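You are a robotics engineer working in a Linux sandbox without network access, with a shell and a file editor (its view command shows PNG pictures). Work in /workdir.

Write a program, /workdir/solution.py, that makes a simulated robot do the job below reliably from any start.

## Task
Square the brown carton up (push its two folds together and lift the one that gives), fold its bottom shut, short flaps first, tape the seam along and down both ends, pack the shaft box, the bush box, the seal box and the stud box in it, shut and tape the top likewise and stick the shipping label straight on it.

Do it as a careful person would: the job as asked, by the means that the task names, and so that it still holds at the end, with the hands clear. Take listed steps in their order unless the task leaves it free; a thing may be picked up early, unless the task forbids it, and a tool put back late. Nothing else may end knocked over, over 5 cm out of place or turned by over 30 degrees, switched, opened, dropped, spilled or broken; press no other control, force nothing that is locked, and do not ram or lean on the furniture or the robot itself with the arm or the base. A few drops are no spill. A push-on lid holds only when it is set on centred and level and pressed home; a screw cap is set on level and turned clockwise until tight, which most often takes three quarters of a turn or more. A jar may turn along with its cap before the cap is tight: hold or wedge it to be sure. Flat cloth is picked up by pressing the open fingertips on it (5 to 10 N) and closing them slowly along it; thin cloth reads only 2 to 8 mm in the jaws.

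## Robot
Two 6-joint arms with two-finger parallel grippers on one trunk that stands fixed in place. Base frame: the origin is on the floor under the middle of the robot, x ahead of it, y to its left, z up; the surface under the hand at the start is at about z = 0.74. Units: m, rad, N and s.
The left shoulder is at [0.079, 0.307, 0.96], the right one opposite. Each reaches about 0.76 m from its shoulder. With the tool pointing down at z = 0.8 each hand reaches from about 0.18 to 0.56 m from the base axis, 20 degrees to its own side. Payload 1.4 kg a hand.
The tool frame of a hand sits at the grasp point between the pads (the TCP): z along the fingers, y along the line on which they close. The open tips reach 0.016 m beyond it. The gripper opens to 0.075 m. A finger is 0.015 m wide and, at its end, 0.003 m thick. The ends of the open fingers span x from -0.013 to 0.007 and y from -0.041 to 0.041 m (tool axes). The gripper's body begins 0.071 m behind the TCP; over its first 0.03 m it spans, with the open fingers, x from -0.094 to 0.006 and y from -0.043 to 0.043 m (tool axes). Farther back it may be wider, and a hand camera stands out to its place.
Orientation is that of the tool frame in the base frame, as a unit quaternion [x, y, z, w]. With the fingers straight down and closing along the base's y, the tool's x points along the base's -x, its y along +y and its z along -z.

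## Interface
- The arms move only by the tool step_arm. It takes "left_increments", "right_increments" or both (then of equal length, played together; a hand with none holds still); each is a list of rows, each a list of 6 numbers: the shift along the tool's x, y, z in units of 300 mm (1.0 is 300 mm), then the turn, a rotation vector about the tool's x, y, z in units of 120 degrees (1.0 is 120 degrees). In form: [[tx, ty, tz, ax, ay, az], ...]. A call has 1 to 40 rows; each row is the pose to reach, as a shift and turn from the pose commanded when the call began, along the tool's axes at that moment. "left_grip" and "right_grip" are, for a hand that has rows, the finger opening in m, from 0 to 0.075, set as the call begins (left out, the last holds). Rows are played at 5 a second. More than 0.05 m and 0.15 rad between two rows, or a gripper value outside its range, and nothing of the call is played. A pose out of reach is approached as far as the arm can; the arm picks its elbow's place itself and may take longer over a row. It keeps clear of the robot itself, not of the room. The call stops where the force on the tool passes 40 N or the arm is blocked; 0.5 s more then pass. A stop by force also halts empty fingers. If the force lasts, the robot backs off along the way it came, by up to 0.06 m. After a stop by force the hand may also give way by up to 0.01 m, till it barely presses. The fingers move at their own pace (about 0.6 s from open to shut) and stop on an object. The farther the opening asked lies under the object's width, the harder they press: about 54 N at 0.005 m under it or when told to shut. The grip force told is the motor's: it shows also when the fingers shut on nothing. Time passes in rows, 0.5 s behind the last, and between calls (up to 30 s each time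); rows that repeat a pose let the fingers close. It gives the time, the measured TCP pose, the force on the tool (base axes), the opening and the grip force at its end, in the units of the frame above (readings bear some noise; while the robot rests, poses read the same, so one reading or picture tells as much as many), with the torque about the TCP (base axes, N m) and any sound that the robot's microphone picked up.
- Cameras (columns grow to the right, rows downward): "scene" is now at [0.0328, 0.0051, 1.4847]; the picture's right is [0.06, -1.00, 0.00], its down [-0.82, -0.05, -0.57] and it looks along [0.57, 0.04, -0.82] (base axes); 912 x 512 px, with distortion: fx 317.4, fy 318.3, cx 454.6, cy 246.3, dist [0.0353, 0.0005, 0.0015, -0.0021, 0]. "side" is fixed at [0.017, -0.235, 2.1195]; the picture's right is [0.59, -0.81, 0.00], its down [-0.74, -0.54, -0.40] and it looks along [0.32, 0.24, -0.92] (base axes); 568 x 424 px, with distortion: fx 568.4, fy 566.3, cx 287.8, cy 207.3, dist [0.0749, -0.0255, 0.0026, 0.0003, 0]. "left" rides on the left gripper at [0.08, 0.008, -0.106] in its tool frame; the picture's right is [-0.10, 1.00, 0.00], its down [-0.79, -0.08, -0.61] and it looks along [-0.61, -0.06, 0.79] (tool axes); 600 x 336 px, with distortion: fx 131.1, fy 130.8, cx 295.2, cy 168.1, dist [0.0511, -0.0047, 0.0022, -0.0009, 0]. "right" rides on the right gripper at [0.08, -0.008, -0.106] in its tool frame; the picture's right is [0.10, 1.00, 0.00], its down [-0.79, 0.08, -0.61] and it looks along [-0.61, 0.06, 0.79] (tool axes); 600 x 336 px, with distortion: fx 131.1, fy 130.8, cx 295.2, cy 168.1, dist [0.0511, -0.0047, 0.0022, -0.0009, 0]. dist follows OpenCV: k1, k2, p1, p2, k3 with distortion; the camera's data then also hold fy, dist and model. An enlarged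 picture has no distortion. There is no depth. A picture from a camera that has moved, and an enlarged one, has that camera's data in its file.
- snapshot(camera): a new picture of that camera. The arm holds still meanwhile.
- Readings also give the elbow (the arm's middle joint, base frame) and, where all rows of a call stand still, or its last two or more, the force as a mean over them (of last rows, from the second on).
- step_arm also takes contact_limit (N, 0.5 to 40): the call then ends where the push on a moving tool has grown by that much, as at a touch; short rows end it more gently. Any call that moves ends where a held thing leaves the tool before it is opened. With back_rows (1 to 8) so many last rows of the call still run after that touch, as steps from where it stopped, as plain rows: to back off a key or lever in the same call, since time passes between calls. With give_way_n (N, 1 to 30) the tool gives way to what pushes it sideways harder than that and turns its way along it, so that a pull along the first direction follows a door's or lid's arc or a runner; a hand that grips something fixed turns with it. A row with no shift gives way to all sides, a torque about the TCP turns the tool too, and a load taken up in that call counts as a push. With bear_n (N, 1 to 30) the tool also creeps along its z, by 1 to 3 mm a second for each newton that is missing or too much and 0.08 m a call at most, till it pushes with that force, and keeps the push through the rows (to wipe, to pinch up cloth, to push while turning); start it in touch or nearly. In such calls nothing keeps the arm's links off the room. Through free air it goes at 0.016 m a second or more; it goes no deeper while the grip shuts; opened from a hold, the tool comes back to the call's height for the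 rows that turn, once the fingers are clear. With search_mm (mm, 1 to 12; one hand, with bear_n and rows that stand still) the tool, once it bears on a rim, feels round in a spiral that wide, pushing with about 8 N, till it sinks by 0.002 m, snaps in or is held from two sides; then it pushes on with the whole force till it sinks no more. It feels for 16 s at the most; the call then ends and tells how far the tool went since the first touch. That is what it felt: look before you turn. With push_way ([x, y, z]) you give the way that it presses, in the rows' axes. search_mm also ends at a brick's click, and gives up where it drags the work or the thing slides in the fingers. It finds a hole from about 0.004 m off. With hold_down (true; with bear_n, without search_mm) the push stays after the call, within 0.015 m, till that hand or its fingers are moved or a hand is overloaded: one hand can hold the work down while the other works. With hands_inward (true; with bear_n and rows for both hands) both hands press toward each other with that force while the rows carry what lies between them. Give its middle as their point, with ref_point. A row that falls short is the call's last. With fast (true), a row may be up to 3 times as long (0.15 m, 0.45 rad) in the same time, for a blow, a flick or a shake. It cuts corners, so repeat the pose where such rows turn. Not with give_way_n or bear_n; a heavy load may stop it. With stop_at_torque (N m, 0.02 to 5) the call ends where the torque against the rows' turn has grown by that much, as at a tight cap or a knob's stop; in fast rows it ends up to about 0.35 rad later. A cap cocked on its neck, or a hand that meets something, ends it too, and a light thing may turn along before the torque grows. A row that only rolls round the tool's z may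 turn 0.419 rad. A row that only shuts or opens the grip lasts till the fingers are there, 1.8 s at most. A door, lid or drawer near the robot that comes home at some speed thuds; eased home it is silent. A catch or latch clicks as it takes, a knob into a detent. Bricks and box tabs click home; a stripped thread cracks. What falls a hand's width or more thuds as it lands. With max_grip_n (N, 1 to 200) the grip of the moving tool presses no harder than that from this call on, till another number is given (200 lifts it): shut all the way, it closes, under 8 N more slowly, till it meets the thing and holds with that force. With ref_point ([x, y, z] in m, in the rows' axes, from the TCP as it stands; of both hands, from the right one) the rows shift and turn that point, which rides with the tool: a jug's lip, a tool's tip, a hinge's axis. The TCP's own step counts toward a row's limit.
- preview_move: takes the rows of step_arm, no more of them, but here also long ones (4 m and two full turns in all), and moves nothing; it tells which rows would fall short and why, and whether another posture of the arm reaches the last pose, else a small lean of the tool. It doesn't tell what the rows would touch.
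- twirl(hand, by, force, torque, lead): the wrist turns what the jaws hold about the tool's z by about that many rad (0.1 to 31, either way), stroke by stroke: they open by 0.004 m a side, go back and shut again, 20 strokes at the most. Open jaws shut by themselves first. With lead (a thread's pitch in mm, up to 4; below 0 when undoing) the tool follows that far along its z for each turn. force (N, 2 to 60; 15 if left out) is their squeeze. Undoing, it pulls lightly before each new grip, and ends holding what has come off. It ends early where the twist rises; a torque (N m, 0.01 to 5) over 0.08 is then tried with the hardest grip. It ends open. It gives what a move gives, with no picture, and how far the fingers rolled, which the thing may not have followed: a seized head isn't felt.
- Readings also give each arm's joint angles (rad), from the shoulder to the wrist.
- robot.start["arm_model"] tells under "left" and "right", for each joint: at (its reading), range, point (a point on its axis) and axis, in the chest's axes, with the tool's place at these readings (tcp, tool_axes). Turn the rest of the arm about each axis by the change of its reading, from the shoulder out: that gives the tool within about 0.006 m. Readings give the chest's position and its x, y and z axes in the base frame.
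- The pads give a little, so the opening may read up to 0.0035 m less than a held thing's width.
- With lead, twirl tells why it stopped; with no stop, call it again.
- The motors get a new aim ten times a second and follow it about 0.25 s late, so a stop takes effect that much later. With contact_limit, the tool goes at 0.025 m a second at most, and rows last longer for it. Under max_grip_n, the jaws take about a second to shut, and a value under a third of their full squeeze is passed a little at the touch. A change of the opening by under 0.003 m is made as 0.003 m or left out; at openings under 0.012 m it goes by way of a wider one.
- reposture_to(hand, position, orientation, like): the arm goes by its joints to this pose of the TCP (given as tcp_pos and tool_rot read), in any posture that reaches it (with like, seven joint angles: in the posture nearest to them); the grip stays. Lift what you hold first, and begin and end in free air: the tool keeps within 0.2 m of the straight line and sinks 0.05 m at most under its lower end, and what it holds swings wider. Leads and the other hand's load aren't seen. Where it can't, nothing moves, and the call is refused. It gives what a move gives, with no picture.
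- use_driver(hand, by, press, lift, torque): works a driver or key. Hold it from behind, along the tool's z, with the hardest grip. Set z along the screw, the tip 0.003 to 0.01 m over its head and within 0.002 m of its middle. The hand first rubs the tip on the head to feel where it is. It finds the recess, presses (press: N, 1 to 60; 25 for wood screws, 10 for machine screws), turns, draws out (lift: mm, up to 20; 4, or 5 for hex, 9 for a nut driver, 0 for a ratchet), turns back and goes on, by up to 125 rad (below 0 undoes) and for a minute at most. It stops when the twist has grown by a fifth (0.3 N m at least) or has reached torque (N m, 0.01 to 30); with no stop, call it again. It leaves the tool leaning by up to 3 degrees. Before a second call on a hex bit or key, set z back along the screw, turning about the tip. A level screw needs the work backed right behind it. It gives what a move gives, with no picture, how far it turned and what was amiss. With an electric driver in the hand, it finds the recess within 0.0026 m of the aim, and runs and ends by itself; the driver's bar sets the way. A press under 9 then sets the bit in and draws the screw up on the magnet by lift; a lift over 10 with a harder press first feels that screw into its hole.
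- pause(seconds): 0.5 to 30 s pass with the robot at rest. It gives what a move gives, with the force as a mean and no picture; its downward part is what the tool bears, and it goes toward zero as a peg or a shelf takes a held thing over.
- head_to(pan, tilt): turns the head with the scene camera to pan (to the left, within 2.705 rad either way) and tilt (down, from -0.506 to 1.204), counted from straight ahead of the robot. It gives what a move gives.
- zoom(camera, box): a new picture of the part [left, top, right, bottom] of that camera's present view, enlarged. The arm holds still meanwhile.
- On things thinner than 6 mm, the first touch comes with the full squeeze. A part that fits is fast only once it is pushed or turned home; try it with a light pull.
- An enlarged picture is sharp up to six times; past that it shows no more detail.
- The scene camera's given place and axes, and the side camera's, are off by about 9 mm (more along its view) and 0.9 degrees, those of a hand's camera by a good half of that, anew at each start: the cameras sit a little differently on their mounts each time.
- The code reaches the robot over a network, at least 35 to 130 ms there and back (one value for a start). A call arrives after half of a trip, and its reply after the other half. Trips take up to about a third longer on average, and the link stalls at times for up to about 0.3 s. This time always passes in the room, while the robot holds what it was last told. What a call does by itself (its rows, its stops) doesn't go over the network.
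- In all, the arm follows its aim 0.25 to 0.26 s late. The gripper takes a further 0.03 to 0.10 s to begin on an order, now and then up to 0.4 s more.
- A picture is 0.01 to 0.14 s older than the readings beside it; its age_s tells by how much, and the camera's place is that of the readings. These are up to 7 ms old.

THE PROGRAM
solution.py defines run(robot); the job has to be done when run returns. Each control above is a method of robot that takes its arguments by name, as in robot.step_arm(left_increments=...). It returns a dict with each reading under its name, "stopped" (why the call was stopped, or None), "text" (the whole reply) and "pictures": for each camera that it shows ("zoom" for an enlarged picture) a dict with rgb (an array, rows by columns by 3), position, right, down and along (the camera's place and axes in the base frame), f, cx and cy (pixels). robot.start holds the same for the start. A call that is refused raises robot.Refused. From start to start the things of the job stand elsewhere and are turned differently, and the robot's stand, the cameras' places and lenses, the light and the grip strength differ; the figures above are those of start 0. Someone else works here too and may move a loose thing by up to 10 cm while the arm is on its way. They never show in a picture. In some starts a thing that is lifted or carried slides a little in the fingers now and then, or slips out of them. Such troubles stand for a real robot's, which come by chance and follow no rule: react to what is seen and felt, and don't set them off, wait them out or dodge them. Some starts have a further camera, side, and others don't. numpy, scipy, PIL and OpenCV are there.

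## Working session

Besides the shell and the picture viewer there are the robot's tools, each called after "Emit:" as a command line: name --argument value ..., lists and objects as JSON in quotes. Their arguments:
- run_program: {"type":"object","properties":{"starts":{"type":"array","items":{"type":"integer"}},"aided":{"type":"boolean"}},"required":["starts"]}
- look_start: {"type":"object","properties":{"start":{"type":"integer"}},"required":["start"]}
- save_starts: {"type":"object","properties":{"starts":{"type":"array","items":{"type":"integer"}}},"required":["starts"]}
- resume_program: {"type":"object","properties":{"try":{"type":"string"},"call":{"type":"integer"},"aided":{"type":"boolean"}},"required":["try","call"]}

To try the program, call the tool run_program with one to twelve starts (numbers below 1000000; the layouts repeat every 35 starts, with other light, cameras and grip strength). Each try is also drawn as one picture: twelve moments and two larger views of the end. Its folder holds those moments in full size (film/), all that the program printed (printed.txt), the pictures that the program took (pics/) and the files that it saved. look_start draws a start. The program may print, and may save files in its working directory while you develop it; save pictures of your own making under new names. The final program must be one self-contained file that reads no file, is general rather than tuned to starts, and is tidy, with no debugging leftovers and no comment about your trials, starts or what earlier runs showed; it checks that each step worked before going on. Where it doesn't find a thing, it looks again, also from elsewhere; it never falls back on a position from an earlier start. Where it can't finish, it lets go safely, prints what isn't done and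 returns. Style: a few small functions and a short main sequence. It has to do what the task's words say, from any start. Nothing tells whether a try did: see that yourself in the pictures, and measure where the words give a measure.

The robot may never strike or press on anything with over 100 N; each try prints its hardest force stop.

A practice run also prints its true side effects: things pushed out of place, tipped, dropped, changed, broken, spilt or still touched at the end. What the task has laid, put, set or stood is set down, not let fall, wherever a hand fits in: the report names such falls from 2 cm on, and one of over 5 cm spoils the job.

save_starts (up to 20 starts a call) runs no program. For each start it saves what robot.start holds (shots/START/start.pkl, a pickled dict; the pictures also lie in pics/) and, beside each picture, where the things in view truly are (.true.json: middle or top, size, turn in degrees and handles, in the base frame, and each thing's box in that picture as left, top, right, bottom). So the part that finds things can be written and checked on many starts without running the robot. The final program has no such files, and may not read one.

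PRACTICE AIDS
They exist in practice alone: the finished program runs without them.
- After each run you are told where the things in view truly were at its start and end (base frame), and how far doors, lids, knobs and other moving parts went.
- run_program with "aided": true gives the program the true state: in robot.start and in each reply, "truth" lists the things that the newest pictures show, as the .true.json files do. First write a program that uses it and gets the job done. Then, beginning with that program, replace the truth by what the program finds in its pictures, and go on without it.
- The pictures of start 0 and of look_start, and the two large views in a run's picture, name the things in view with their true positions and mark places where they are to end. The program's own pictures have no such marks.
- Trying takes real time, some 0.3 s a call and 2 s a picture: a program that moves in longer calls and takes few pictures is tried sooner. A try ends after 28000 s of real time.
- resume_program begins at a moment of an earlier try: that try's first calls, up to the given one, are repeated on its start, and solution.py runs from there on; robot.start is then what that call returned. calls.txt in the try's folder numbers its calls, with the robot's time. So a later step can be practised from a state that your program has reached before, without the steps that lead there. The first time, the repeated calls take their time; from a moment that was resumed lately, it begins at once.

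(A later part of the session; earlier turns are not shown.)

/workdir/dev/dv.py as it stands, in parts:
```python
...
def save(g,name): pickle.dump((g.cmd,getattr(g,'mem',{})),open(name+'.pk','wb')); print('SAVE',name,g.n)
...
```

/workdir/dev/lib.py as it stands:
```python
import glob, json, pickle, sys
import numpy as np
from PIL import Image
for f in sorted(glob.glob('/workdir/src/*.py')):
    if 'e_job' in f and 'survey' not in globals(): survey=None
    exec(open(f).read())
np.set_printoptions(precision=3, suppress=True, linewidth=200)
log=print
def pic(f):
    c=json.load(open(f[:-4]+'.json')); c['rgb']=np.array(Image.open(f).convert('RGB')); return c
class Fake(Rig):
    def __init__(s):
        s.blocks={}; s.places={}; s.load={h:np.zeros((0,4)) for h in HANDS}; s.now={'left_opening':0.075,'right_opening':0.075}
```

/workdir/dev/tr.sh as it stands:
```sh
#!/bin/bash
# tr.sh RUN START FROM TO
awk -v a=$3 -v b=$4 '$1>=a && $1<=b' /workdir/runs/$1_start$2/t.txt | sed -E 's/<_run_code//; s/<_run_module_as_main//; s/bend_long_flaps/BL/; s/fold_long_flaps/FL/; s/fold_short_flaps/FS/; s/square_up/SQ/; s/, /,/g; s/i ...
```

View /workdir/v/a.png

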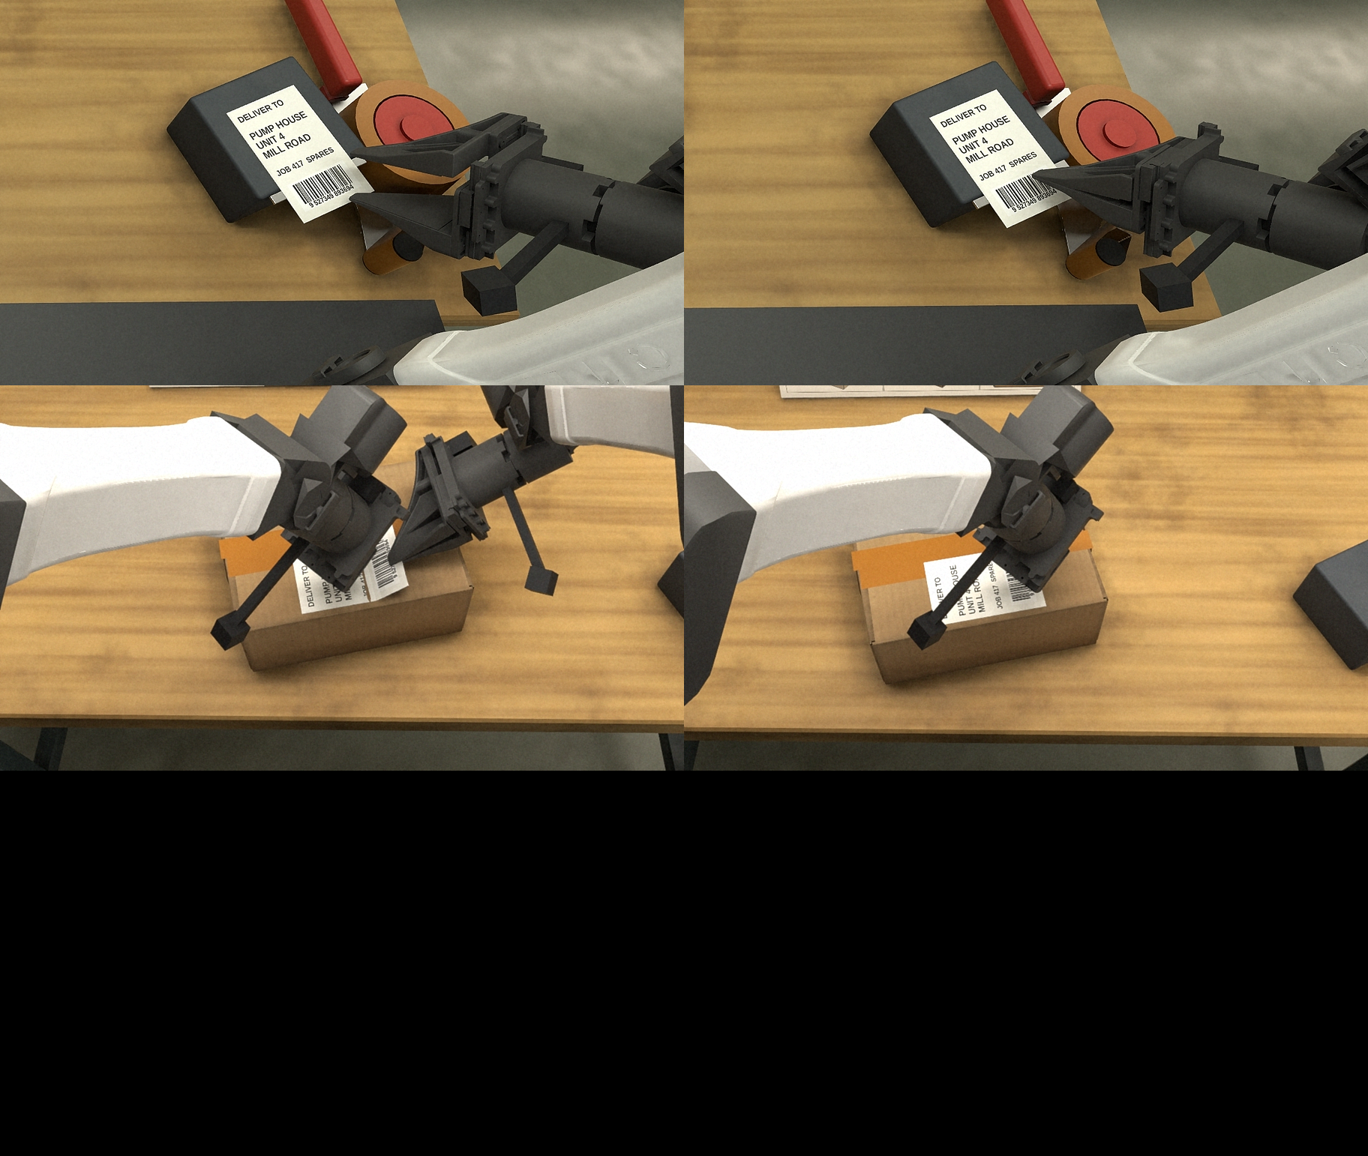

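```bash
cd /workdir && for s in 47 35 69; do echo "=== $s"; grep -v '   match' runs/081_start$s/o.txt | awk '/^== 2 /{p=1} p' | cut -c1-260 | grep -v '^roll\|roller\|~~~\|\^^^' | awk '/^ bend/{printf "%s/%s ",$2,$3; next} {print}' | head -75; done
```

```text
=== 47
== 2 clearing the table: call 61 t 73 cpu 5 real 300
tube (0.311 0.219 10) 2.0 off [ 1.9 -2.8  0.   0.1] -0.9
shaft box (0.474 0.520 -86) 0 off [ 1.4 -2.8  0.  -1. ]
bush box (0.369 0.443 36) 0 off [ 1.8 -1.6  0.   1. ]
seal box (0.507 0.320 73) 0 off [ 1.6 -1.5  0.   0.5]
stud box (0.241 0.467 -80) 0 off [ 1.3 -1.1  0.  -1. ]
has_moved seal box False 2
shaft box (0.474 0.520 -86) 0 off [ 1.4 -1.1  0.  -1. ]
bush box (0.369 0.443 36) 0 off [ 1.8 -1.6  0.   1. ]
seal box (0.520 0.351 -59) 0 off [ 1.6 -1.   0.   0. ]
stud box (0.241 0.467 -80) 0 off [ 1.3 -2.2  0.  -1. ]
left in the way []
tube (0.363 0.158 13) 2.0 off [ 0.8 -2.7  0.   0.3] 0.2
shaft box (0.474 0.520 -86) 0 off [ 1.4 -2.2  0.  -2. ]
bush box (0.369 0.443 36) 0 off [ 1.8 -1.6  0.   1. ]
seal box (0.520 0.351 -59) 0 off [ 1.6 -1.6  0.   0. ]
stud box (0.241 0.467 -80) 0 off [ 1.3 -1.9  0.   0. ]
has_moved shaft box False 3
shaft box (0.506 0.513 154) 0 off [ 0.8 -2.8  0.  -0.5]
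bush box (0.369 0.443 36) 0 off [ 1.8 -1.6  0.   1. ]
seal box (0.520 0.351 -59) 0 off [ 1.  -1.6  0.   0. ]
stud box (0.241 0.467 -80) 0 off [ 1.3 -1.3  0.  -1. ]
has_moved bush box False 2
shaft box (0.506 0.513 154) 0 off [ 0.8 -2.8  0.  -0.5]
bush box (0.380 0.564 4) 0 off [ 1.8 -2.6  0.  -0.5]
seal box (0.520 0.351 -59) 0 off [ 1.  -1.6  0.   0. ]
stud box (0.241 0.467 -80) 0 off [ 1.3 -1.9  0.  -1. ]
left in the way []
tube (0.363 0.156 13) 2.0 off [ 2.1 -0.1  0.   0.2] -0.2
== 3 squaring the carton: call 177 t 214 cpu 24 real 870
tube (0.363 0.156 13) 2.0 off [ 1.4 -0.8  0.   0.3] -0.1
tube (0.363 0.156 13) 2.0 off [ 1.5 -1.4  0.   0.2] 0.1
shaft box (0.506 0.513 154) 0 off [ 0.3 -2.8  0.  -2. ]
bush box (0.380 0.564 4) 0 off [ 1.3 -2.6  0.   2. ]
seal box (0.520 0.351 -59) 0 off [ 1.  -1.6  0.  -0.5]
stud box (0.241 0.467 -80) 0 off [ 1.3 -1.3  0.  -1. ]
left in the way []
tube (0.371 0.151 13) 2.0 off [ 1.7 -2.6  0.   0.4] -0.4
shaft box (0.506 0.513 154) 0 off [ 0.3 -2.8  0.  -1. ]
bush box (0.380 0.564 4) 0 off [ 1.3 -2.6  0.   1. ]
seal box (0.520 0.351 -59) 0 off [ 1.  -1.6  0.   0.5]
stud box (0.241 0.467 -80) 0 off [ 1.3 -1.3  0.  -1. ]
left in the way []
tube (0.371 0.151 13) 2.0 off [ 1.7 -3.2  0.   0.2] 0.3
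hover -0.0033099025766972785 -0.001800000000000022 0.7350842613990334
crack 12.9 -6.6
crack 28.7 -9.7
crack 40.5 -19.8
crack 59.5 -45.1
lift 75 80.0 [-0.003  0.01   0.021] [-0.003 -0.001 -0.005] 0.316
lift 105 107.3 [-0.003  0.013  0.019] [-0.005 -0.002 -0.005] 0.255
lift 120 120.7 [-0.008  0.014  0.021] [-0.002  0.    -0.006] 0.221
lift 130 131.4 [-0.009  0.016  0.021] [-0.003  0.    -0.007] 0.194
tube (0.378 0.133 12) 87.8 off [ 0.6 -6.7  0.  -0.2] 1.3
== 4 turning it bottom up: call 236 t 322 cpu 29 real 1322
tube (0.378 0.133 12) 87.8 off [-7.4 41.5  0.   0.6] -14.6
  VISION BAD tube 237
turn 1 0.010256474169487384 {'right': -75, 'left': -60}
 turning (array([-0.001, -0.005,  0.108]), 90, 'axis', array([-1.  , -0.  ,  0.01]), [array([ 0.001,  0.117, -0.006]), array([ 0.001, -0.114, -0.005])])
 turning (array([0.032, 0.003, 0.151]), 84, 'axis', array([-0.999, -0.03 ,  0.01 ]), [array([-0.002,  0.117, -0.005]), array([-0.002, -0.112, -0.01 ])])
 turning (array([0.021, 0.012, 0.121]), 74, 'axis', array([-0.937, -0.082,  0.339]), [array([-0.002,  0.117,  0.006]), array([-0.006, -0.114, -0.005])])
 turning (array([0.033, 0.009, 0.098]), 72, 'axis', array([-0.992, -0.118,  0.04 ]), [array([0.   , 0.117, 0.007]), array([-0.005, -0.117, -0.004])])
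== 5 folding the short bottom flaps: call 249 t 344 cpu 30 real 1438
carton bottom open (0.449 0.041 12) 0.827 77 off [-53.4 -19.4   0.    0.6] {'near': 0, 'left': 0, 'right': 0} [16, 15, -4, 89]
Traceback (most recent call last):
  File "solution.py", line 2427, in run
    try: step(rig)
  File "solution.py", line 2357, in <lambda>
    ('folding the short bottom flaps', lambda rig: fold_short_flaps(rig, 'bottom')),
  File "solution.py", line 1742, in fold_short_flaps
    C, angles = on_bench(rig, end), rig.flaps
  File "solution.py", line 1794, in on_bench
    C = find_carton(rig, end + ' open')
  File "solution.py", line 1193, in find_carton
    if abs(f['s'] - 90) > 16 or (abs(f['a'][2]) > 0.95) != (shape != 'tipped'): raise Trouble('carton truly in a wrong state')
=== 35
== 2 clearing the table: call 60 t 71 cpu 6 real 294
tube (0.416 0.199 22) 2.0 off [-0.9 -2.8  0.   0.6] -0.1
shaft box (0.715 0.475 -147) 0 off [-4.9 -3.4  0.   0. ]
bush box (0.510 0.473 -128) 0 off [-3.2 -3.6  0.  -2. ]
seal box (0.417 0.453 148) 0 off [-2.8 -3.1  0.  -0.5]
stud box (0.338 0.418 -80) 0 off [-2.5 -2.6  0.  -0.5]
left in the way []
tube (0.408 0.144 13) 2.0 off [-1.4 -3.2  0.   0.7] -0.1
shaft box (0.715 0.475 -147) 0 off [-4.9 -3.4  0.   0. ]
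bush box (0.510 0.473 -128) 0 off [-3.2 -3.6  0.  -2. ]
seal box (0.417 0.453 148) 0 off [-2.8 -3.1  0.   0.5]
stud box (0.338 0.418 -80) 0 off [-2.6 -1.7  0.  -0.5]
has_moved stud box False 3
shaft box (0.715 0.475 -147) 0 off [-4.9 -3.4  0.   0. ]
bush box (0.510 0.473 -128) 0 off [-2.7 -3.6  0.  -2. ]
seal box (0.417 0.453 148) 0 off [-2.8 -3.1  0.  -1. ]
stud box (0.299 0.424 -88) 0 off [-0.2 -1.4  0.  -3. ]
has_moved seal box True 4
  VISION BAD moved 121
shaft box (0.715 0.475 -147) 0 off [-4.3 -3.4  0.  -0.5]
bush box (0.510 0.473 -128) 0 off [-3.8 -3.6  0.  -2. ]
seal box (0.417 0.453 148) 0 off [-2.8 -3.7  0.   1. ]
stud box (0.299 0.424 -88) 0 off [-0.7 -2.6  0.  -2. ]
has_moved seal box False 5
shaft box (0.715 0.475 -147) 0 off [-3.8 -2.8  0.  -0.5]
bush box (0.510 0.473 -128) 0 off [-3.8 -3.6  0.  -2. ]
seal box (0.453 0.545 152) 0 off [-3. -3.  0. -2.]
stud box (0.299 0.424 -88) 0 off [-0.7 -2.6  0.  -2. ]
left in the way []
tube (0.408 0.142 13) 2.0 off [-0.9 -0.9  0.   0.6] -0.4
== 3 squaring the carton: call 162 t 182 cpu 26 real 784
tube (0.408 0.142 13) 2.0 off [-0.6 -0.3  0.   0.7] -1.0
tube (0.408 0.142 13) 2.0 off [-0.6 -0.4  0.   0.6] -0.7
shaft box (0.715 0.475 -147) 0 off [-3.8 -2.8  0.   0. ]
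bush box (0.510 0.473 -128) 0 off [-3.2 -3.6  0.  -2. ]
seal box (0.453 0.545 152) 0 off [-3.  -3.5  0.  -0.5]
stud box (0.299 0.424 -88) 0 off [-1.3 -3.2  0.  -1. ]
left in the way []
tube (0.408 0.142 13) 2.0 off [-0.8 -1.6  0.   0.6] -0.3
hover 0.003990097423302695 -0.0008000000000000212 0.739768067411687
crack 8.8 -7.8
crack 26.6 -10.2
crack 39.4 -21.5
crack 60.7 -50.4
lift 75 87.3 [-0.006  0.011  0.011] [0.    0.    0.001] 0.306
lift 105 111.6 [-0.006  0.007  0.004] [-0.     0.001  0.002] 0.244
lift 120 125.0 [-0.007  0.008  0.004] [-0.     0.001  0.002] 0.207
lift 130 135.0 [-0.006  0.004  0.005] [-0.     0.002  0.002] 0.185
tube (0.404 0.149 14) 93.7 off [-3.  -3.3  0.  -0.1] 0.5
== 4 turning it bottom up: call 197 t 256 cpu 28 real 1100
tube (0.404 0.149 14) 93.7 off [-3.2 -3.2  0.  -0.3] 0.3
turn 1 0.006538867751500388 {'right': -90, 'left': -60}
 turning (array([ 0.005, -0.001,  0.115]), 93, 'axis', array([-1.   , -0.005,  0.   ]), [array([ 0.005,  0.123, -0.004]), array([ 0.004, -0.124, -0.005])])
 turning (array([0.009, 0.   , 0.187]), 90, 'axis', array([-0.673, -0.019,  0.739]), [array([ 0.002,  0.123, -0.005]), array([ 0.005, -0.122, -0.008])])
 turning (array([ 0.007, -0.001,  0.161]), 89, 'axis', array([-0.039,  0.01 ,  0.999]), [array([-0.002,  0.123, -0.004]), array([ 0.   , -0.123, -0.009])])
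 turning (array([ 0.007, -0.002,  0.136]), 89, 'axis', array([0., 0., 1.]), [array([-0.002,  0.123,  0.001]), array([-0.   , -0.124, -0.005])])
== 5 folding the short bottom flaps: call 210 t 277 cpu 29 real 1196
carton bottom open (0.458 0.120 14) 0.876 89 off [0.5 0.2 0.  1.6] {'far': 0, 'left': 0, 'right': 0} [1, 3, 4, 1]
carton bottom open (0.458 0.120 14) 0.876 89 off [ 0.6 -0.9  0.   1.6] {'far': 0, 'left': 0, 'right': 0} [0, 4, 4, 1]
carton bottom open (0.462 0.107 4) 0.876 81 off [-1.3 -2.1  0.   1. ] {'far': 0, 'near': 0, 'left': 2, 'right': 0} [2, 6, 3, 2]
carton bottom open (0.465 0.118 4) 0.876 71 off [  5.5 -15.6   0.    1.8] {'far': 1, 'near': 0, 'left': 2, 'right': 0} [-8, 1, 9, 2]
  File "solution.py", line 1742, in fold_short_flaps
    C, angles = on_bench(rig, end), rig.flaps
  File "solution.py", line 1795, in on_bench
    return C if rate_bench(rig, C) > 0.003 or rig.flaps['left'] > 76 else swing_to(rig, end, rig.places['bench'])
  File "solution.py", line 1778, in swing_to
    C = find_carton(rig, end + ' open')
  File "solution.py", line 1193, in find_carton
    if abs(f['s'] - 90) > 16 or (abs(f['a'][2]) > 0.95) != (shape != 'tipped'): raise Trouble('carton truly in a wrong state')
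<run_path>.Trouble: carton truly in a wrong state

=== 69
== 2 clearing the table: call 72 t 112 cpu 6 real 392
tube (0.530 0.253 0) 2.0 off [-1.6 -2.6  0.   0.3] 0.8
shaft box (0.573 0.582 147) 0 off [0.1 1.  0.  0. ]
bush box (0.428 0.486 -124) 0 off [-0.1 -0.7  0.  -2. ]
seal box (0.309 0.415 -13) 0 off [-0.5 -0.4  0.  -0.5]
stud box (0.330 0.513 50) 0 off [-1.4 -0.2  0.   1. ]
left in the way []
tube (0.399 0.183 21) 2.0 off [-3.3  1.9  0.   0.8] 0.5
shaft box (0.573 0.582 147) 0 off [0.1 1.  0.  0. ]
bush box (0.428 0.486 -124) 0 off [-0.6 -0.7  0.  -1.5]
seal box (0.309 0.415 -13) 0 off [-0.5 -0.4  0.  -0.5]
stud box (0.330 0.513 50) 0 off [-1.4  0.4  0.   1. ]
left in the way []
tube (0.396 0.170 19) 2.0 off [-2.4  2.9  0.   0.8] -0.1
shaft box (0.573 0.582 147) 0 off [0.1 1.  0.  0. ]
bush box (0.428 0.486 -124) 0 off [-0.6 -0.7  0.  -1.5]
seal box (0.309 0.415 -13) 0 off [-0.5 -0.4  0.  -0.5]
stud box (0.330 0.513 50) 0 off [-1.4  0.4  0.   1. ]
left in the way []
tube (0.395 0.169 19) 2.0 off [-2.2  3.4  0.   0.5] -0.4
shaft box (0.573 0.582 147) 0 off [ 0.1  1.   0.  -1. ]
bush box (0.428 0.486 -124) 0 off [-0.6 -0.7  0.  -1.5]
seal box (0.309 0.415 -13) 0 off [-0.5 -0.4  0.  -0.5]
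stud box (0.330 0.513 50) 0 off [-1.4  0.4  0.   1. ]
has_moved bush box False 1
shaft box (0.573 0.582 147) 0 off [0.1 1.  0.  0. ]
bush box (0.451 0.494 88) 0 off [-1.   0.3  0.  -0.5]
seal box (0.309 0.415 -13) 0 off [-0.5 -0.4  0.  -0.5]
stud box (0.330 0.513 50) 0 off [-1.4  0.4  0.   1. ]
has_moved stud box False 2
shaft box (0.573 0.582 147) 0 off [0.1 1.  0.  0. ]
bush box (0.451 0.494 88) 0 off [-0.4  0.3  0.  -0.5]
seal box (0.309 0.415 -13) 0 off [-0.5 -0.4  0.  -0.5]
stud box (0.280 0.573 29) 0 off [-0.5 -0.3  0.   0. ]
has_moved seal box True 1
  VISION BAD moved 154
shaft box (0.573 0.582 147) 0 off [0.1 1.  0.  0. ]
bush box (0.451 0.494 88) 0 off [-0.4  0.3  0.   1.5]
seal box (0.309 0.415 -13) 0 off [-0.5 -0.4  0.  -0.5]
stud box (0.280 0.573 29) 0 off [-1.  -0.3  0.   0.5]
has_moved seal box False 1
shaft box (0.573 0.582 147) 0 off [0.1 1.  0.  0. ]
bush box (0.451 0.494 88) 0 off [-0.4  0.3  0.   1.5]
seal box (0.499 0.401 -61) 0 off [0.4 1.3 0.  0.5]
stud box (0.280 0.573 29) 0 off [-1.  -0.3  0.   0.5]
left in the way []
tube (0.395 0.169 19) 2.0 off [-0.2 -3.   0.  -0. ] 0.6
== 3 squaring the carton: call 179 t 279 cpu 25 real 1047
tube (0.395 0.169 19) 2.0 off [-0.6 -2.8  0.   0.1] 0.4
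tube (0.395 0.169 19) 2.0 off [-1.1  3.4  0.   0.2] -0.6
shaft box (0.573 0.582 147) 0 off [0.1 1.  0.  0. ]
bush box (0.451 0.494 88) 0 off [-0.4  0.3  0.   1.5]
seal box (0.499 0.401 -61) 0 off [0.4 1.3 0.  0.5]
stud box (0.280 0.573 29) 0 off [-1.  -0.3  0.   0.5]
left in the way []
tube (0.395 0.169 19) 2.0 off [-2.8  2.6  0.   0.4] 0.2
shaft box (0.573 0.582 147) 0 off [0.1 1.  0.  0. ]
bush box (0.451 0.494 88) 0 off [-0.4  0.3  0.   1.5]
seal box (0.499 0.401 -61) 0 off [0.4 1.3 0.  0.5]
stud box (0.280 0.573 29) 0 off [-1.  -0.3  0.   0.5]
left in the way []
tube (0.394 0.168 19) 2.0 off [-2.8  2.2  0.   0.8] 0.1
shaft box (0.573 0.582 147) 0 off [ 0.1  1.   0.  -1. ]
bush box (0.451 0.494 88) 0 off [-0.4  0.3  0.   1.5]
seal box (0.499 0.401 -61) 0 off [0.4 1.3 0.  0.5]
stud box (0.280 0.573 29) 0 off [-1.  -0.3  0.   0.5]
left in the way []
tube (0.394 0.168 19) 2.0 off [-2.3  2.1  0.   0.7] 0.4
shaft box (0.573 0.582 147) 0 off [0.1 1.  0.  0. ]
bush box (0.451 0.494 88) 0 off [-0.4  0.3  0.   1.5]
seal box (0.499 0.401 -61) 0 off [0.4 1.3 0.  0.5]
stud box (0.280 0.573 29) 0 off [-1.  -0.3  0.   0.5]
left in the way []
tube (0.394 0.168 19) 2.0 off [-0.9  3.   0.   0.4] -0.3
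  STOP 230 stopped in row 25 (right hand): the force on the tool passed its limit at 40 N (the readings are fro []
```

```bash
cd /workdir && dev/tr.sh 081 47 228 250 200; echo; dev/tr.sh 081 35 210 250 200; echo; dev/tr.sh 081 69 226 250 260; for s in 53 40 42 48 56 61 44 41 39; do echo $s; grep -A4 '^turn 1' runs/081_start$s/o.txt | sed 's/array//g; s/  */ /g' | cut -c1-150; done
```

```text
228 279 lift_fold<SQ C[372,144,827]/13/90 bw=100 L[-3,140,-5]F[0,-2,0]o0 R[1,-118,178]F[0,4,-5]o28
229 282 lift_fold<SQ C[365,182,826]/12/90 bw=73 L[-7,101,-5]F[1,-1,-1]o0 R[0,-77,177]F[0,1,-4]o28
230 283 lift_fold<SQ C[363,200,816]/12/90 bw=59 L[-6,85,-6]F[0,-1,-1]o0 R[-7,-58,162]F[1,1,-5]o28
231 285 lift_fold<SQ C[361,206,805]/12/90 bw=49 L[-6,79,-7]F[0,-1,-1]o0 R[-7,-44,144]F[1,0,-4]o28
232 315 SQ C[361,205,804]/12/90 bw=48 L[-5,79,-7]F[0,-1,-1]o0 R[-6,-44,143]F[0,0,-4]o28
233 319 SQ C[378,131,827]/12/90 bw=92 R[-2,-114,186]F[0,-2,1]o28
234 320 SQ C[378,130,827]/12/90 bw=92 L[-4,185,6]F[0,0,0]o0
235 322 shift<SQ C[378,130,827]/12/90 bw=92 L[-7,213,64]F[0,1,1]o0
238 325 travel<turn_over C[378,130,829]/12/90 bw=92 L[4,145,108]F[1,-1,-1]o50
239 331 travel<turn_over C[378,130,829]/12/90 bw=92 R[6,-140,110]F[0,1,-1]o50
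240 332 turn_over C[378,130,829]/12/90 bw=92 L[4,125,106]F[0,0,0]o50 R[5,-118,109]F[0,0,0]o50
242 334 turn_over C[377,128,848]/12/89 bw=90 L[2,122,133]F[0,-2,1]o50 R[2,-109,134]F[0,2,1]o50
243 338 turn_over C[432,83,891]/10/89 bw=96 L[-15,114,200]F[0,-3,0]o50 R[-22,-114,195]F[0,2,1]o50
244 341 turn_over C[440,44,861]/10/70 bw=106 L[6,105,172]F[1,-4,-3]o50 R[-18,-125,161]F[1,3,0]o50
246 342 turn_over C[453,42,838]/12/88 bw=108 L[0,109,143]F[0,-4,-3]o50 R[-34,-123,133]F[3,5,-1]o50
247 343 turn_over C[452,41,831]/12/89 bw=104 L[1,115,135]F[0,1,-1]o50 R[-32,-130,132]F[1,0,0]o50
248 344 turn_over C[449,41,827]/12/90 bw=103 L[5,147,134]F[0,1,0]o50 R[-31,-163,134]F[1,1,-1]o50

213 288 travel<swing_to<on_bench C[458,120,876]/14/0 bw=91 L[88,6,302]F[0,0,-1]o70
214 289 travel<swing_to<on_bench C[458,120,876]/14/0 bw=91 L[88,6,301]F[0,0,0]o70
215 290 track<swing_to<on_bench C[458,120,876]/14/0 bw=91 L[88,6,288]F[0,0,-1]o70
216 291 track<swing_to<on_bench C[458,120,876]/14/0 bw=91 L[87,6,259]F[0,0,-1]o70
217 292 grip<swing_to<on_bench C[454,124,878]/15/1 bw=95 L[90,-1,260]F[0,0,-1]o3
218 293 track<swing_to<on_bench C[455,119,877]/13/0 bw=95 L[89,-2,260]F[0,-1,-1]o3
219 294 track<swing_to<on_bench C[453,110,876]/10/0 bw=95 L[89,-3,260]F[-1,-1,-1]o3
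220 295 track<swing_to<on_bench C[452,104,877]/7/0 bw=95 L[89,-3,260]F[-1,-1,-1]o3
221 296 track<swing_to<on_bench C[458,105,877]/4/1 bw=96 L[87,-6,261]F[-2,-4,-2]o3
222 297 track<swing_to<on_bench C[464,103,879]/2/1 bw=97 L[84,-10,263]F[-3,-7,-4]o3
223 298 track<swing_to<on_bench C[464,102,879]/2/1 bw=97 L[83,-11,263]F[-4,-7,-4]o3
224 299 grip<swing_to<on_bench C[463,105,876]/3/0 bw=99 lbf=4 L[65,-34,261]F[-2,-2,-2]o50
225 301 shift<swing_to<on_bench C[462,105,877]/4/1 bw=99 lbf=2 L[65,-34,278]F[0,0,0]o50
226 302 track<swing_to<on_bench C[462,107,876]/4/0 bw=99 L[72,-29,311]F[0,0,0]o50
228 303 travel<swing_to<on_bench C[461,107,876]/4/0 bw=99 L[86,4,296]F[0,0,1]o70
229 304 track<swing_to<on_bench C[461,107,876]/4/0 bw=99 L[86,4,281]F[0,0,1]o70
230 305 track<swing_to<on_bench C[461,107,876]/4/0 bw=99 L[88,5,261]F[0,0,0]o70
231 307 grip<swing_to<on_bench C[458,107,877]/5/0 bw=99 L[89,3,262]F[0,0,0]o3
232 308 track<swing_to<on_bench C[459,107,877]/4/0 bw=99 L[87,1,261]F[0,-1,0]o3
233 308 track<swing_to<on_bench C[460,107,877]/4/1 bw=99 L[88,-2,262]F[0,-3,-1]o3
234 309 track<swing_to<on_bench C[463,109,878]/3/1 bw=103 L[85,-7,264]F[-1,-6,-3]o3
235 310 track<swing_to<on_bench C[465,111,879]/3/1 bw=106 L[82,-14,263]F[-2,-8,-4]o3
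236 311 track<swing_to<on_bench C[468,114,880]/3/2 bw=110 L[79,-21,265]F[-3,-9,-4]o3
237 312 track<swing_to<on_bench C[468,114,880]/3/2 bw=110 L[79,-21,265]F[-3,-8,-4]o3
238 313 grip<swing_to<on_bench C[467,117,876]/3/0 bw=110 lbf=3 L[61,-46,262]F[-1,-3,-2]o50
239 314 shift<swing_to<on_bench C[465,117,877]/4/0 bw=110 L[63,-46,279]F[0,0,0]o50
240 315 track<swing_to<on_bench C[465,118,876]/4/0 bw=109 L[68,-41,312]F[0,1,0]o50
242 321 travel<retire<sightings C[465,118,876]/4/0 bw=109 R[-312,-730,243]F[-1,0,1]o50
244 328 travel<retire<sightings C[465,118,876]/4/0  L[-225,530,242]F[0,0,1]o50

229 366 travel<meet_folds<crack_open C[423,86,748]/19/90 bw=178 L[2,227,37]F[0,-1,-1]o0
230 372 travel<meet_folds<crack_open C[427,83,748]/20/90 bw=178 R[43,-177,42]F[-13,-12,3]o5   stopped in row 25 (right hand): the force on the tool passed its limit
232 374 travel<meet_folds<crack_open C[426,87,748]/23/90 bw=178 R[20,-204,19]F[-10,-7,7]o6   stopped in row 5 (right hand): the force on the tool passed its limit
234 376 travel<meet_folds<crack_open C[426,87,748]/23/90 bw=178 R[13,-226,13]F[-7,-2,7]o6   stopped in row 4 (right hand): the force on the tool passed its limit
236 378 shift<withdraw<let_go C[426,87,748]/23/90 bw=178 L[12,226,86]F[0,1,1]o0
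237 380 shift<withdraw<let_go C[426,87,748]/23/90 bw=178 R[29,-227,31]F[-6,-2,7]o6   stopped in row 4 (right hand): the force on the tool passed its limit
239 384 travel<retire<withdraw C[426,87,748]/23/90 bw=178 L[8,589,243]F[0,0,1]o0
241 390 travel<retire<withdraw C[426,87,748]/23/90  R[-486,-578,247]F[0,0,-1]o6
53
turn 1 0.008484228350278067 {'right': -75, 'left': -60}
 turning (([ 0.003, -0.004, 0.114]), 91, 'axis', ([-1. , 0.004, 0.01 ]), [([ 0.006, 0.124, -0.006]), ([ 0.004, -0.126, -0.006])])
 turning (([ 0.003, -0.002, 0.182]), 92, 'axis', ([-0.64 , 0.021, 0.768]), [([ 0.002, 0.125, -0.006]), ([ 0.002, -0.125, -0.008])])
 turning (([-0.003, -0.002, 0.154]), 93, 'axis', ([-0.007, 0.041, 0.999]), [([-0.003, 0.126, -0.008]), ([ 0. , -0.125, -0.003])])
 turning (([ 0. , -0.002, 0.136]), 93, 'axis', ([0., 0., 1.]), [([0.002, 0.125, 0.008]), ([ 0.001, -0.125, 0.004])])
40
turn 1 0.007073585575976771 {'right': -90, 'left': -60}
 turning (([0.005, 0.001, 0.115]), 91, 'axis', ([-1. , 0.016, 0.02 ]), [([ 0.006, 0.123, -0.005]), ([ 0.004, -0.124, -0.005])])
 turning (([0.005, 0.002, 0.178]), 91, 'axis', ([-0.627, -0.007, 0.779]), [([ 0.001, 0.123, -0.006]), ([ 0.004, -0.124, -0.012])])
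 turning (([-0.003, 0.002, 0.149]), 92, 'axis', ([ 0.01 , -0.001, 1. ]), [([-0.002, 0.125, -0.003]), ([-0.001, -0.123, -0.011])])
 turning (([-0. , 0.002, 0.136]), 92, 'axis', ([0., 0., 1.]), [([0.003, 0.124, 0.012]), ([ 0.001, -0.123, 0.005])])
42
turn 1 0.007806373791607535 {'right': -75, 'left': -60}
 turning (([ 0.003, -0.003, 0.114]), 91, 'axis', ([-1. , 0.002, 0.01 ]), [([ 0.003, 0.121, -0.007]), ([ 0.004, -0.121, -0.005])])
 turning (([-0. , -0.001, 0.183]), 90, 'axis', ([-0.622, 0.008, 0.783]), [([ 0. , 0.123, -0.006]), ([ 0.001, -0.119, -0.006])])
 turning (([-0.008, -0.002, 0.158]), 90, 'axis', ([0.05 , 0.04 , 0.998]), [([-0.005, 0.122, -0.006]), ([-0.002, -0.119, -0.005])])
 turning (([-0.004, -0.002, 0.136]), 90, 'axis', ([0., 0., 1.]), [([-0.001, 0.122, 0.005]), ([-0.002, -0.12 , -0.001])])
48
turn 1 0.011114010731145485 {'right': -90, 'left': -60}
 turning (([0.003, 0.006, 0.113]), 92, 'axis', ([-1. , 0.002, 0.01 ]), [([ 0.003, 0.122, -0.007]), ([ 0.006, -0.123, -0.006])])
 turning (([0.002, 0.007, 0.18 ]), 93, 'axis', ([-0.611, -0.032, 0.791]), [([ 0. , 0.122, -0.008]), ([ 0.005, -0.122, -0.015])])
 turning (([-0.005, 0.008, 0.157]), 92, 'axis', ([ 0.042, -0.04 , 0.998]), [([-0.003, 0.123, -0.003]), ([-0.001, -0.122, -0.011])])
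 turning (([-0.002, 0.008, 0.136]), 92, 'axis', ([0., 0., 1.]), [([-0.001, 0.123, 0.002]), ([ 0.001, -0.122, 0.003])])
56
turn 1 0.001381333458977352 {'right': -75, 'left': -60}
 turning (([ 0.005, -0.004, 0.115]), 93, 'axis', ([-1. , 0.009, 0.02 ]), [([ 0.004, 0.125, -0.004]), ([ 0.004, -0.126, -0.008])])
 turning (([ 0.006, -0.001, 0.18 ]), 93, 'axis', ([-0.639, 0.009, 0.769]), [([ 0.002, 0.127, -0.007]), ([ 0.001, -0.124, -0.012])])
 turning (([ 0.003, -0.001, 0.156]), 93, 'axis', ([-0.01, 0.01, 1. ]), [([-0.001, 0.127, -0.005]), ([-0.001, -0.124, -0.006])])
 turning (([ 0.005, -0.001, 0.136]), 93, 'axis', ([0., 0., 1.]), [([0.002, 0.127, 0.006]), ([ 0.001, -0.124, 0.002])])
61
turn 1 0.0070827334670464205 {'right': -60, 'left': -60}
 turning (([0.002, 0.001, 0.112]), 92, 'axis', ([-0.999, -0.006, 0.04 ]), [([ 0.003, 0.12 , -0.007]), ([ 0.003, -0.119, -0.008])])
 turning (([-0. , 0.002, 0.184]), 90, 'axis', ([-0.555, -0.022, 0.832]), [([ 0. , 0.121, -0.005]), ([ 0.001, -0.12 , -0.011])])
 turning (([-0.003, 0.001, 0.163]), 89, 'axis', ([0.13 , 0.04 , 0.991]), [([-0.004, 0.122, -0.006]), ([-0.002, -0.12 , -0.003])])
 turning (([-0.001, 0.002, 0.137]), 88, 'axis', ([0. , 0.01, 1. ]), [([-0.004, 0.121, 0. ]), ([-0.004, -0.121, -0.003])])
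44
turn 1 -0.0021324897509204187 {'right': -60, 'left': -60}
 turning (([ 0.001, -0.002, 0.115]), 88, 'axis', ([-1. , -0.011, 0. ]), [([ 0.001, 0.123, -0.005]), ([ 0.003, -0.121, -0.009])])
 turning (([ 0.003, -0.003, 0.189]), 84, 'axis', ([-0.646, -0. , 0.764]), [([-0.001, 0.122, -0.007]), ([ 0.003, -0.121, -0.006])])
 turning (([-0.001, -0.005, 0.164]), 85, 'axis', ([-0.01 , 0.06 , 0.998]), [([-0.006, 0.121, -0.007]), ([-0.001, -0.122, -0.004])])
 turning (([ 0.002, -0.004, 0.14 ]), 84, 'axis', ([-0. , 0.03, 1. ]), [([-0.003, 0.121, 0.002]), ([-0. , -0.122, -0.001])])
41
turn 1 0.005807746593201557 {'right': -75, 'left': -60}
 turning (([ 0.002, -0.004, 0.114]), 90, 'axis', ([-0.999, -0.013, -0.04 ]), [([ 0.002, 0.118, -0.006]), ([ 0.002, -0.116, -0.005])])
 turning (([ 0.002, -0.002, 0.186]), 88, 'axis', ([-0.684, -0.002, 0.729]), [([-0.001, 0.119, -0.007]), ([-0.001, -0.115, -0.005])])
 turning (([ 0. , -0.004, 0.161]), 88, 'axis', ([-0.038, 0.033, 0.999]), [([-0.006, 0.119, -0.007]), ([-0.002, -0.116, -0.003])])
 turning (([ 0. , -0.004, 0.137]), 88, 'axis', ([0., 0., 1.]), [([-0.003, 0.119, 0.002]), ([-0.004, -0.116, -0.003])])
39
turn 1 0.00962725376503526 {'right': -60, 'left': -60}
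 turning (([ 0.004, -0.002, 0.112]), 90, 'axis', ([-1. , 0.004, 0.01 ]), [([ 0.006, 0.125, -0.005]), ([ 0.006, -0.126, -0.006])])
 turning (([ 0.005, -0. , 0.193]), 91, 'axis', ([-0.629, 0.006, 0.777]), [([ 0.002, 0.126, -0.006]), ([ 0.002, -0.125, -0.006])])
 turning (([0.008, 0.002, 0.172]), 91, 'axis', ([ 0.01, -0.01, 1. ]), [([-0.001, 0.127, -0.004]), ([-0.002, -0.123, -0.004])])
 turning (([0.008, 0.002, 0.142]), 91, 'axis', ([ 0.02, -0.01, 1. ]), [([-0.002, 0.127, -0.004]), ([-0.003, -0.123, -0.004])])
```

```bash
cd /workdir && cat dev/dry.py; cat /tmp/dbg.py; cat dev/all.sh; cat dev/ed.py; python3 - <<'EOF'
from PIL import Image
im=Image.open('runs/081_start69/fail3.png'); print(im.size)
im.crop((430,110,730,330)).resize((1200,880),Image.LANCZOS).save('v/a.png')
EOF
```

```text
"""dry.py [noise] layouts... : runs the job on an ideal robot and reports reach and clearance."""
import sys, time, traceback, inspect
exec(open('/workdir/dev/lib.py').read())
exec('def true_tube' + open('/workdir/dev/aid.py').read().split('def true_tube')[1].split('def true_pose')[0])
def true_pose(x): return flat(*x['centre'][:2], x['yaw'], x['foot_top_z'][0])
def show(T): return f'({T[0,3]:.2f},{T[1,3]:.2f},{yaw_of(T):.0f})'
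LAY = pickle.load(open('/workdir/dev/layouts.pk', 'rb'))
class Robot:
    def __init__(s, start):
        s.start = start; s.T = {h: pose(start[h + '_tcp_pos'], Rotation.from_quat(start[h + '_tool_rot']).as_matrix()) for h in HANDS}
        s.open = {h: 0.075 for h in HANDS}; s.t = 0; s.width = 0; s.worst = {}; s.cpu = time.process_time()
    def reply(s):
        r = {'stopped': None, 'time': s.t}
        for h in HANDS: r.update({h + '_tcp_pos': s.T[h][:3, 3], h + '_tool_rot': Rotation.from_matrix(s.T[h][:3, :3]).as_quat(), h + '_opening': s.open[h]})
        return r
    def flag(s, what, v):
        who = [f.function for f in inspect.stack(0)[2:9] if f.function not in ('call', 'play', 'move', 'step_arm', 'track', 'shift', '<lambda>', 'grip', 'wrapped')][:2]
        k = (what, '<'.join(who)); s.worst[k] = min(v, s.worst.get(k, 9))
    def step_arm(s, **a):
        rows = {}
        for h in HANDS:
            if h + '_grip' in a: s.open[h] = max(a[h + '_grip'], s.width if a[h + '_grip'] == 0 else 0)
            if h + '_increments' not in a: continue
            inc = np.array(a[h + '_increments']); P = [s.T[h] @ pose(r[:3] * 0.3, Rotation.from_rotvec(r[3:] * np.radians(120)).as_matrix()) for r in inc]
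            if any(d > 0.05 or g > 0.15 for d, g in map(gap, [s.T[h]] + P, P)): s.flag('STEP', -1)
            rows[h] = P; s.T[h] = P[-1]; n = len(P)
        balls = {}
        for h in HANDS:
            q = np.array([joints(h, T) for T in rows.get(h, [s.T[h]])]); balls[h] = arm_balls(h, q, s.rig.riding(h, s.open[h]))
            if h not in rows: continue
            m = np.minimum(q - LOW, HIGH - q).min(0)
            if m.min() < -0.03: s.flag(f'{h[0]} joint{m.argmin() + 1}', m.min())
            for name, bl in [('body', BODY)] + list(s.rig.blocks.items()):
                if name in ('carton', 'table') or name == s.target: continue
                c = clearance(balls[h], bl).min()
                if c < (-0.006 if name == 'body' else -0.002): s.flag(f'{h[0]} {name}', c)
        c = min(clearance(balls['left'][min(i, len(balls['left']) - 1)][None], [], balls['right'][min(i, len(balls['right']) - 1)])[0] for i in range(0, n, 2))
        if c < 0.005: s.flag('arms', c)
        s.t += n / 5 + 0.6; return s.reply()
    def pause(s, seconds): s.t += seconds; return s.reply()
    def head_to(s, **a): s.t += 1; return s.reply()
def jitter(T, d, a): return pose(T[:3, 3] + NOISE * np.r_[RNG.uniform(-d, d, 2), 0], turn(Z, NOISE * RNG.uniform(-a, a)) @ T[:3, :3])
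def find(rig, name): return note(rig, name, rig.places[name])
def has_moved(rig, hand, name): return False
def find_carton(rig, shape): rig.flaps = find_flaps(rig, None, shape.split()[0]); return note(rig, 'carton', rig.places['carton'], shape)
def find_held_carton(rig, end): return find_carton(rig, end + ' shut')
def is_packed(*a): return True
def taped_share(*a): return 1
def find_laid_label(rig, P): return P
def find_tube(rig): return note_tube(rig, rig.places['carton'], rig.shear)
def true_shear(rig): return rig.shear
def find_roller(rig, guess): return None
def find_packed(*a): pass
def find_flaps(rig, C, end): return dict(rig.__dict__.setdefault('bent', {}).get(end, dict(left=0, right=0, far=0, near=0)))
def _bent(rig, on, spans, *a):
    who = inspect.stack(0)[2]; end = who.frame.f_locals['end']; a = find_flaps(rig, None, end)
    a.update(dict(far=50, near=50) if 'long' in who.function else dict(near=40) if on.__name__ == 'trap' else dict(left=90, right=90)); rig.bent[end] = a
def turn_report(*a): pass
def tape_shot(*a): pass
def flaps(*a): pass
def truth(*a): pass
Rig.anchor = lambda s, h: s.adrift.discard(h)
Rig.allows = lambda *a: True
def span(rig): rig.sp = getattr(rig, 'sp', 0.1) - 0.002; return rig.sp
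def roller_report(*a): return ''
def find_label(rig): return rig.places['label']
def find_held_label(rig, P): return P
def wrap_fn(name, before=None, after=None):
    f = globals()[name]
    def wrapped(rig, *a, **k):
        if before: before(rig, *a)
        r = f(rig, *a, **k)
        if after: after(rig, *a)
        return r
    globals()[name] = wrapped
def _p(rig, hand, name, grasp, width, *a): rig.robot.width = width; rig.robot.target = name; rig.robot.count[name] = rig.robot.count.get(name, 0) + 1
wrap_fn('pick', _p, lambda rig, *a: setattr(rig.robot, 'width', 0))
wrap_fn('tape_left_end', lambda rig, *a: setattr(Rig, 'heard', property(lambda s: 'snap', lambda s, v: None)))
def _d(rig, start, goal, *a):
    rig.robot.count['drag'] = rig.robot.count.get('drag', 0) + 1; rig.places['carton'] = jitter(goal, 0.015, 3)
wrap_fn('drag', None, _d)
wrap_fn('turn_over', None, lambda rig, *a: rig.places.update(carton=jitter(rig.places['carton'], 0.008, 3)))
wrap_fn('bend', None, _bent)
Stroke.touch = lambda s, *a: s.roll(*a)
wrap_fn('crack_open', None, lambda rig, *a: setattr(rig, 'shear', 45))
wrap_fn('lift_fold', None, lambda rig, C, angles: setattr(rig, 'shear', min(90, angles[-1])))
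wrap_fn('fold_short_flaps', None, lambda rig, *a: rig.places.update(carton=jitter(rig.places['carton'], 0.015, 3)))
if 'slide_box' in globals():
    def _s(rig, name, place, *a): os.environ.get('V') and print(' slide', name, show(rig.places[name]), show(place)); rig.robot.count['slide'] = rig.robot.count.get('slide', 0) + 1; note(rig, name, jitter(place, 0.01, 8))
    wrap_fn('slide_box', lambda rig, name, *a: setattr(rig.robot, 'target', name), _s)
wrap_fn('swing_poses_', None) if 0 else 0
wrap_fn('swing_to', lambda rig, *a: rig.robot.count.update(swing=rig.robot.count.get('swing', 0) + 1))
wrap_fn('take_label', lambda rig, *a: setattr(rig.robot, 'target', 'feeder'))
def setup(s):
    start = pickle.load(open(f'/workdir/shots/{s}/start.pkl', 'rb')); robot = Robot(start); rig = robot.rig = Rig(robot); robot.target = None; robot.count = {}
    t = {k.replace('brown carton ', ''): v for k, v in LAY[s].items()}
    fs = glob.glob(f'/workdir/runs/064_start{s}/data.pk')
    if fs: T, d = pickle.load(open(fs[0], 'rb')); t.update({k.replace('brown carton ', ''): v for k, v in T.items()})
    near, right, left, foot, a, b = TABLES2[s]
    if s not in (0, 1, 2, 3, 4, 5, 7, 8, 10, 12, 13, 14, 19, 21, 23, 24, 25, 26, 34): right = left - 1.29; a, b = TABLES[s][4:] if s in TABLES else (-0.22, 0.22)
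    rig.table = block(pose(), [near, right, -2], [near + 0.7, left, 0]); rig.blocks['table'] = [block(pose(), [near - 0.02, right, 0.6], [1.2, left, TABLE])]
    rig.blocks['leaflet'] = [block(pose([foot - 0.005, 0, TABLE], turn(Y, 12)), [0, a - 0.01, 0], [0.12, b + 0.01, 0.29])]
    lb = t['shipping label']; rig.places['label'] = flat(*lb['centre'][:2], lb['yaw'] + 90, 0.815); note(rig, 'feeder', flat(*lb['centre'][:2], lb['yaw'] + 90) @ pose([0.026, 0, 0]))
    f = true_tube(t); note_tube(rig, flat(*f['c'][:2], np.degrees(np.arctan2(-f['l'][0], f['l'][1]))) @ pose([0, 0.087, 0]), 0)
    rig.places['gun home'] = note(rig, 'gun', true_pose(t['red tape gun']) if 'red tape gun' in t else flat(lb['centre'][0] + 0.05, lb['centre'][1] + 0.17, 0))
    for b in BOXES: note(rig, b, true_pose(t[b]))
    rig.retire(); rig.shear = 0
    return rig
TABLES, TABLES2 = (pickle.load(open(f'/workdir/dev/tables{k}.pk', 'rb')) for k in ('', '2'))
import os
log = lambda *a: (a[0] == 'no way' or a[0] == 'left in the way' and a[1]) and print(*a)
if os.environ.get('NOLEAD'): STIFFNESS = STIFFNESS * 1000
if __name__ == '__main__':
    NOISE = float(sys.argv[1]); last = int(sys.argv[2])
    for s in map(int, sys.argv[3:]) if sys.argv[3:] else range(35):
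        RNG = np.random.default_rng(s); t0 = time.process_time(); rig = setup(s); err = ''
        for i, (name, step) in list(enumerate(STEPS))[1:last + 1]:
            rig.robot.target = None
            try: step(rig)
            except Trouble as e: err = f'FAIL {i} {e} @' + '<'.join(f.name for f in traceback.extract_tb(e.__traceback__)[::-1][:4] if f.name != 'wrapped'); break
        R = rig.robot
        print(s, f't {R.t:.0f} cpu {time.process_time() - t0:.0f}', {k[:4]: v for k, v in R.count.items()}, *(show(rig.places[k]) for k in ('squaring', 'station', 'bench', 'bottom taping') if k in rig.places), err,
              '; '.join(f'{k[0]} {v:.3f} {k[1]}' for k, v in R.worst.items()), flush=True)
import sys, pickle, os
sys.argv = ['x']; __name__ = 'dbg'
exec(open('/workdir/dev/dry.py').read())
NOISE = 1
def upto(s, n):
    global RNG
    fn = f'/tmp/state_{s}_{n}.pk'; RNG = np.random.default_rng(s); rig = setup(s)
    if os.path.exists(fn):
        d, T = pickle.load(open(fn, 'rb')); rig.__dict__.update(d); rig.robot.T = T; return rig
    for name, step in STEPS[1:n]: step(rig)
    pickle.dump(({k: v for k, v in rig.__dict__.items() if k != 'robot'}, rig.robot.T), open(fn, 'wb')); return rig
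#!/bin/bash
# all.sh noise last
cd /workdir; export OMP_NUM_THREADS=1 OPENBLAS_NUM_THREADS=1
python3 dev/dry.py $1 $2 $(seq 0 2 34) > /tmp/d1.txt 2>&1 &
python3 dev/dry.py $1 $2 $(seq 1 2 33) > /tmp/d2.txt 2>&1; wait; cat /tmp/d1.txt /tmp/d2.txt | sort -n | sed "s/[{}']//g; s/<<lambda>//g; s/<<module>//g" | cut -c1-260
K, B, T, S, J = (f'/workdir/src/{n}.py' for n in ('a_kin', 'b_rig', 'c_things', 'd_see', 'e_job'))
def sub(f, a, b):
    s = open(f).read(); assert s.count(a) == 1, (a, s.count(a)); open(f, 'w').write(s.replace(a, b))
def cut(f, start, stop, new=''):
    s = open(f).read(); assert s.count(start) == 1, (start, s.count(start)); i = s.index(start); k = s.index(stop, i + len(start)) if stop else len(s)
    open(f, 'w').write(s[:i] + new + s[k:])
(912, 512)
```

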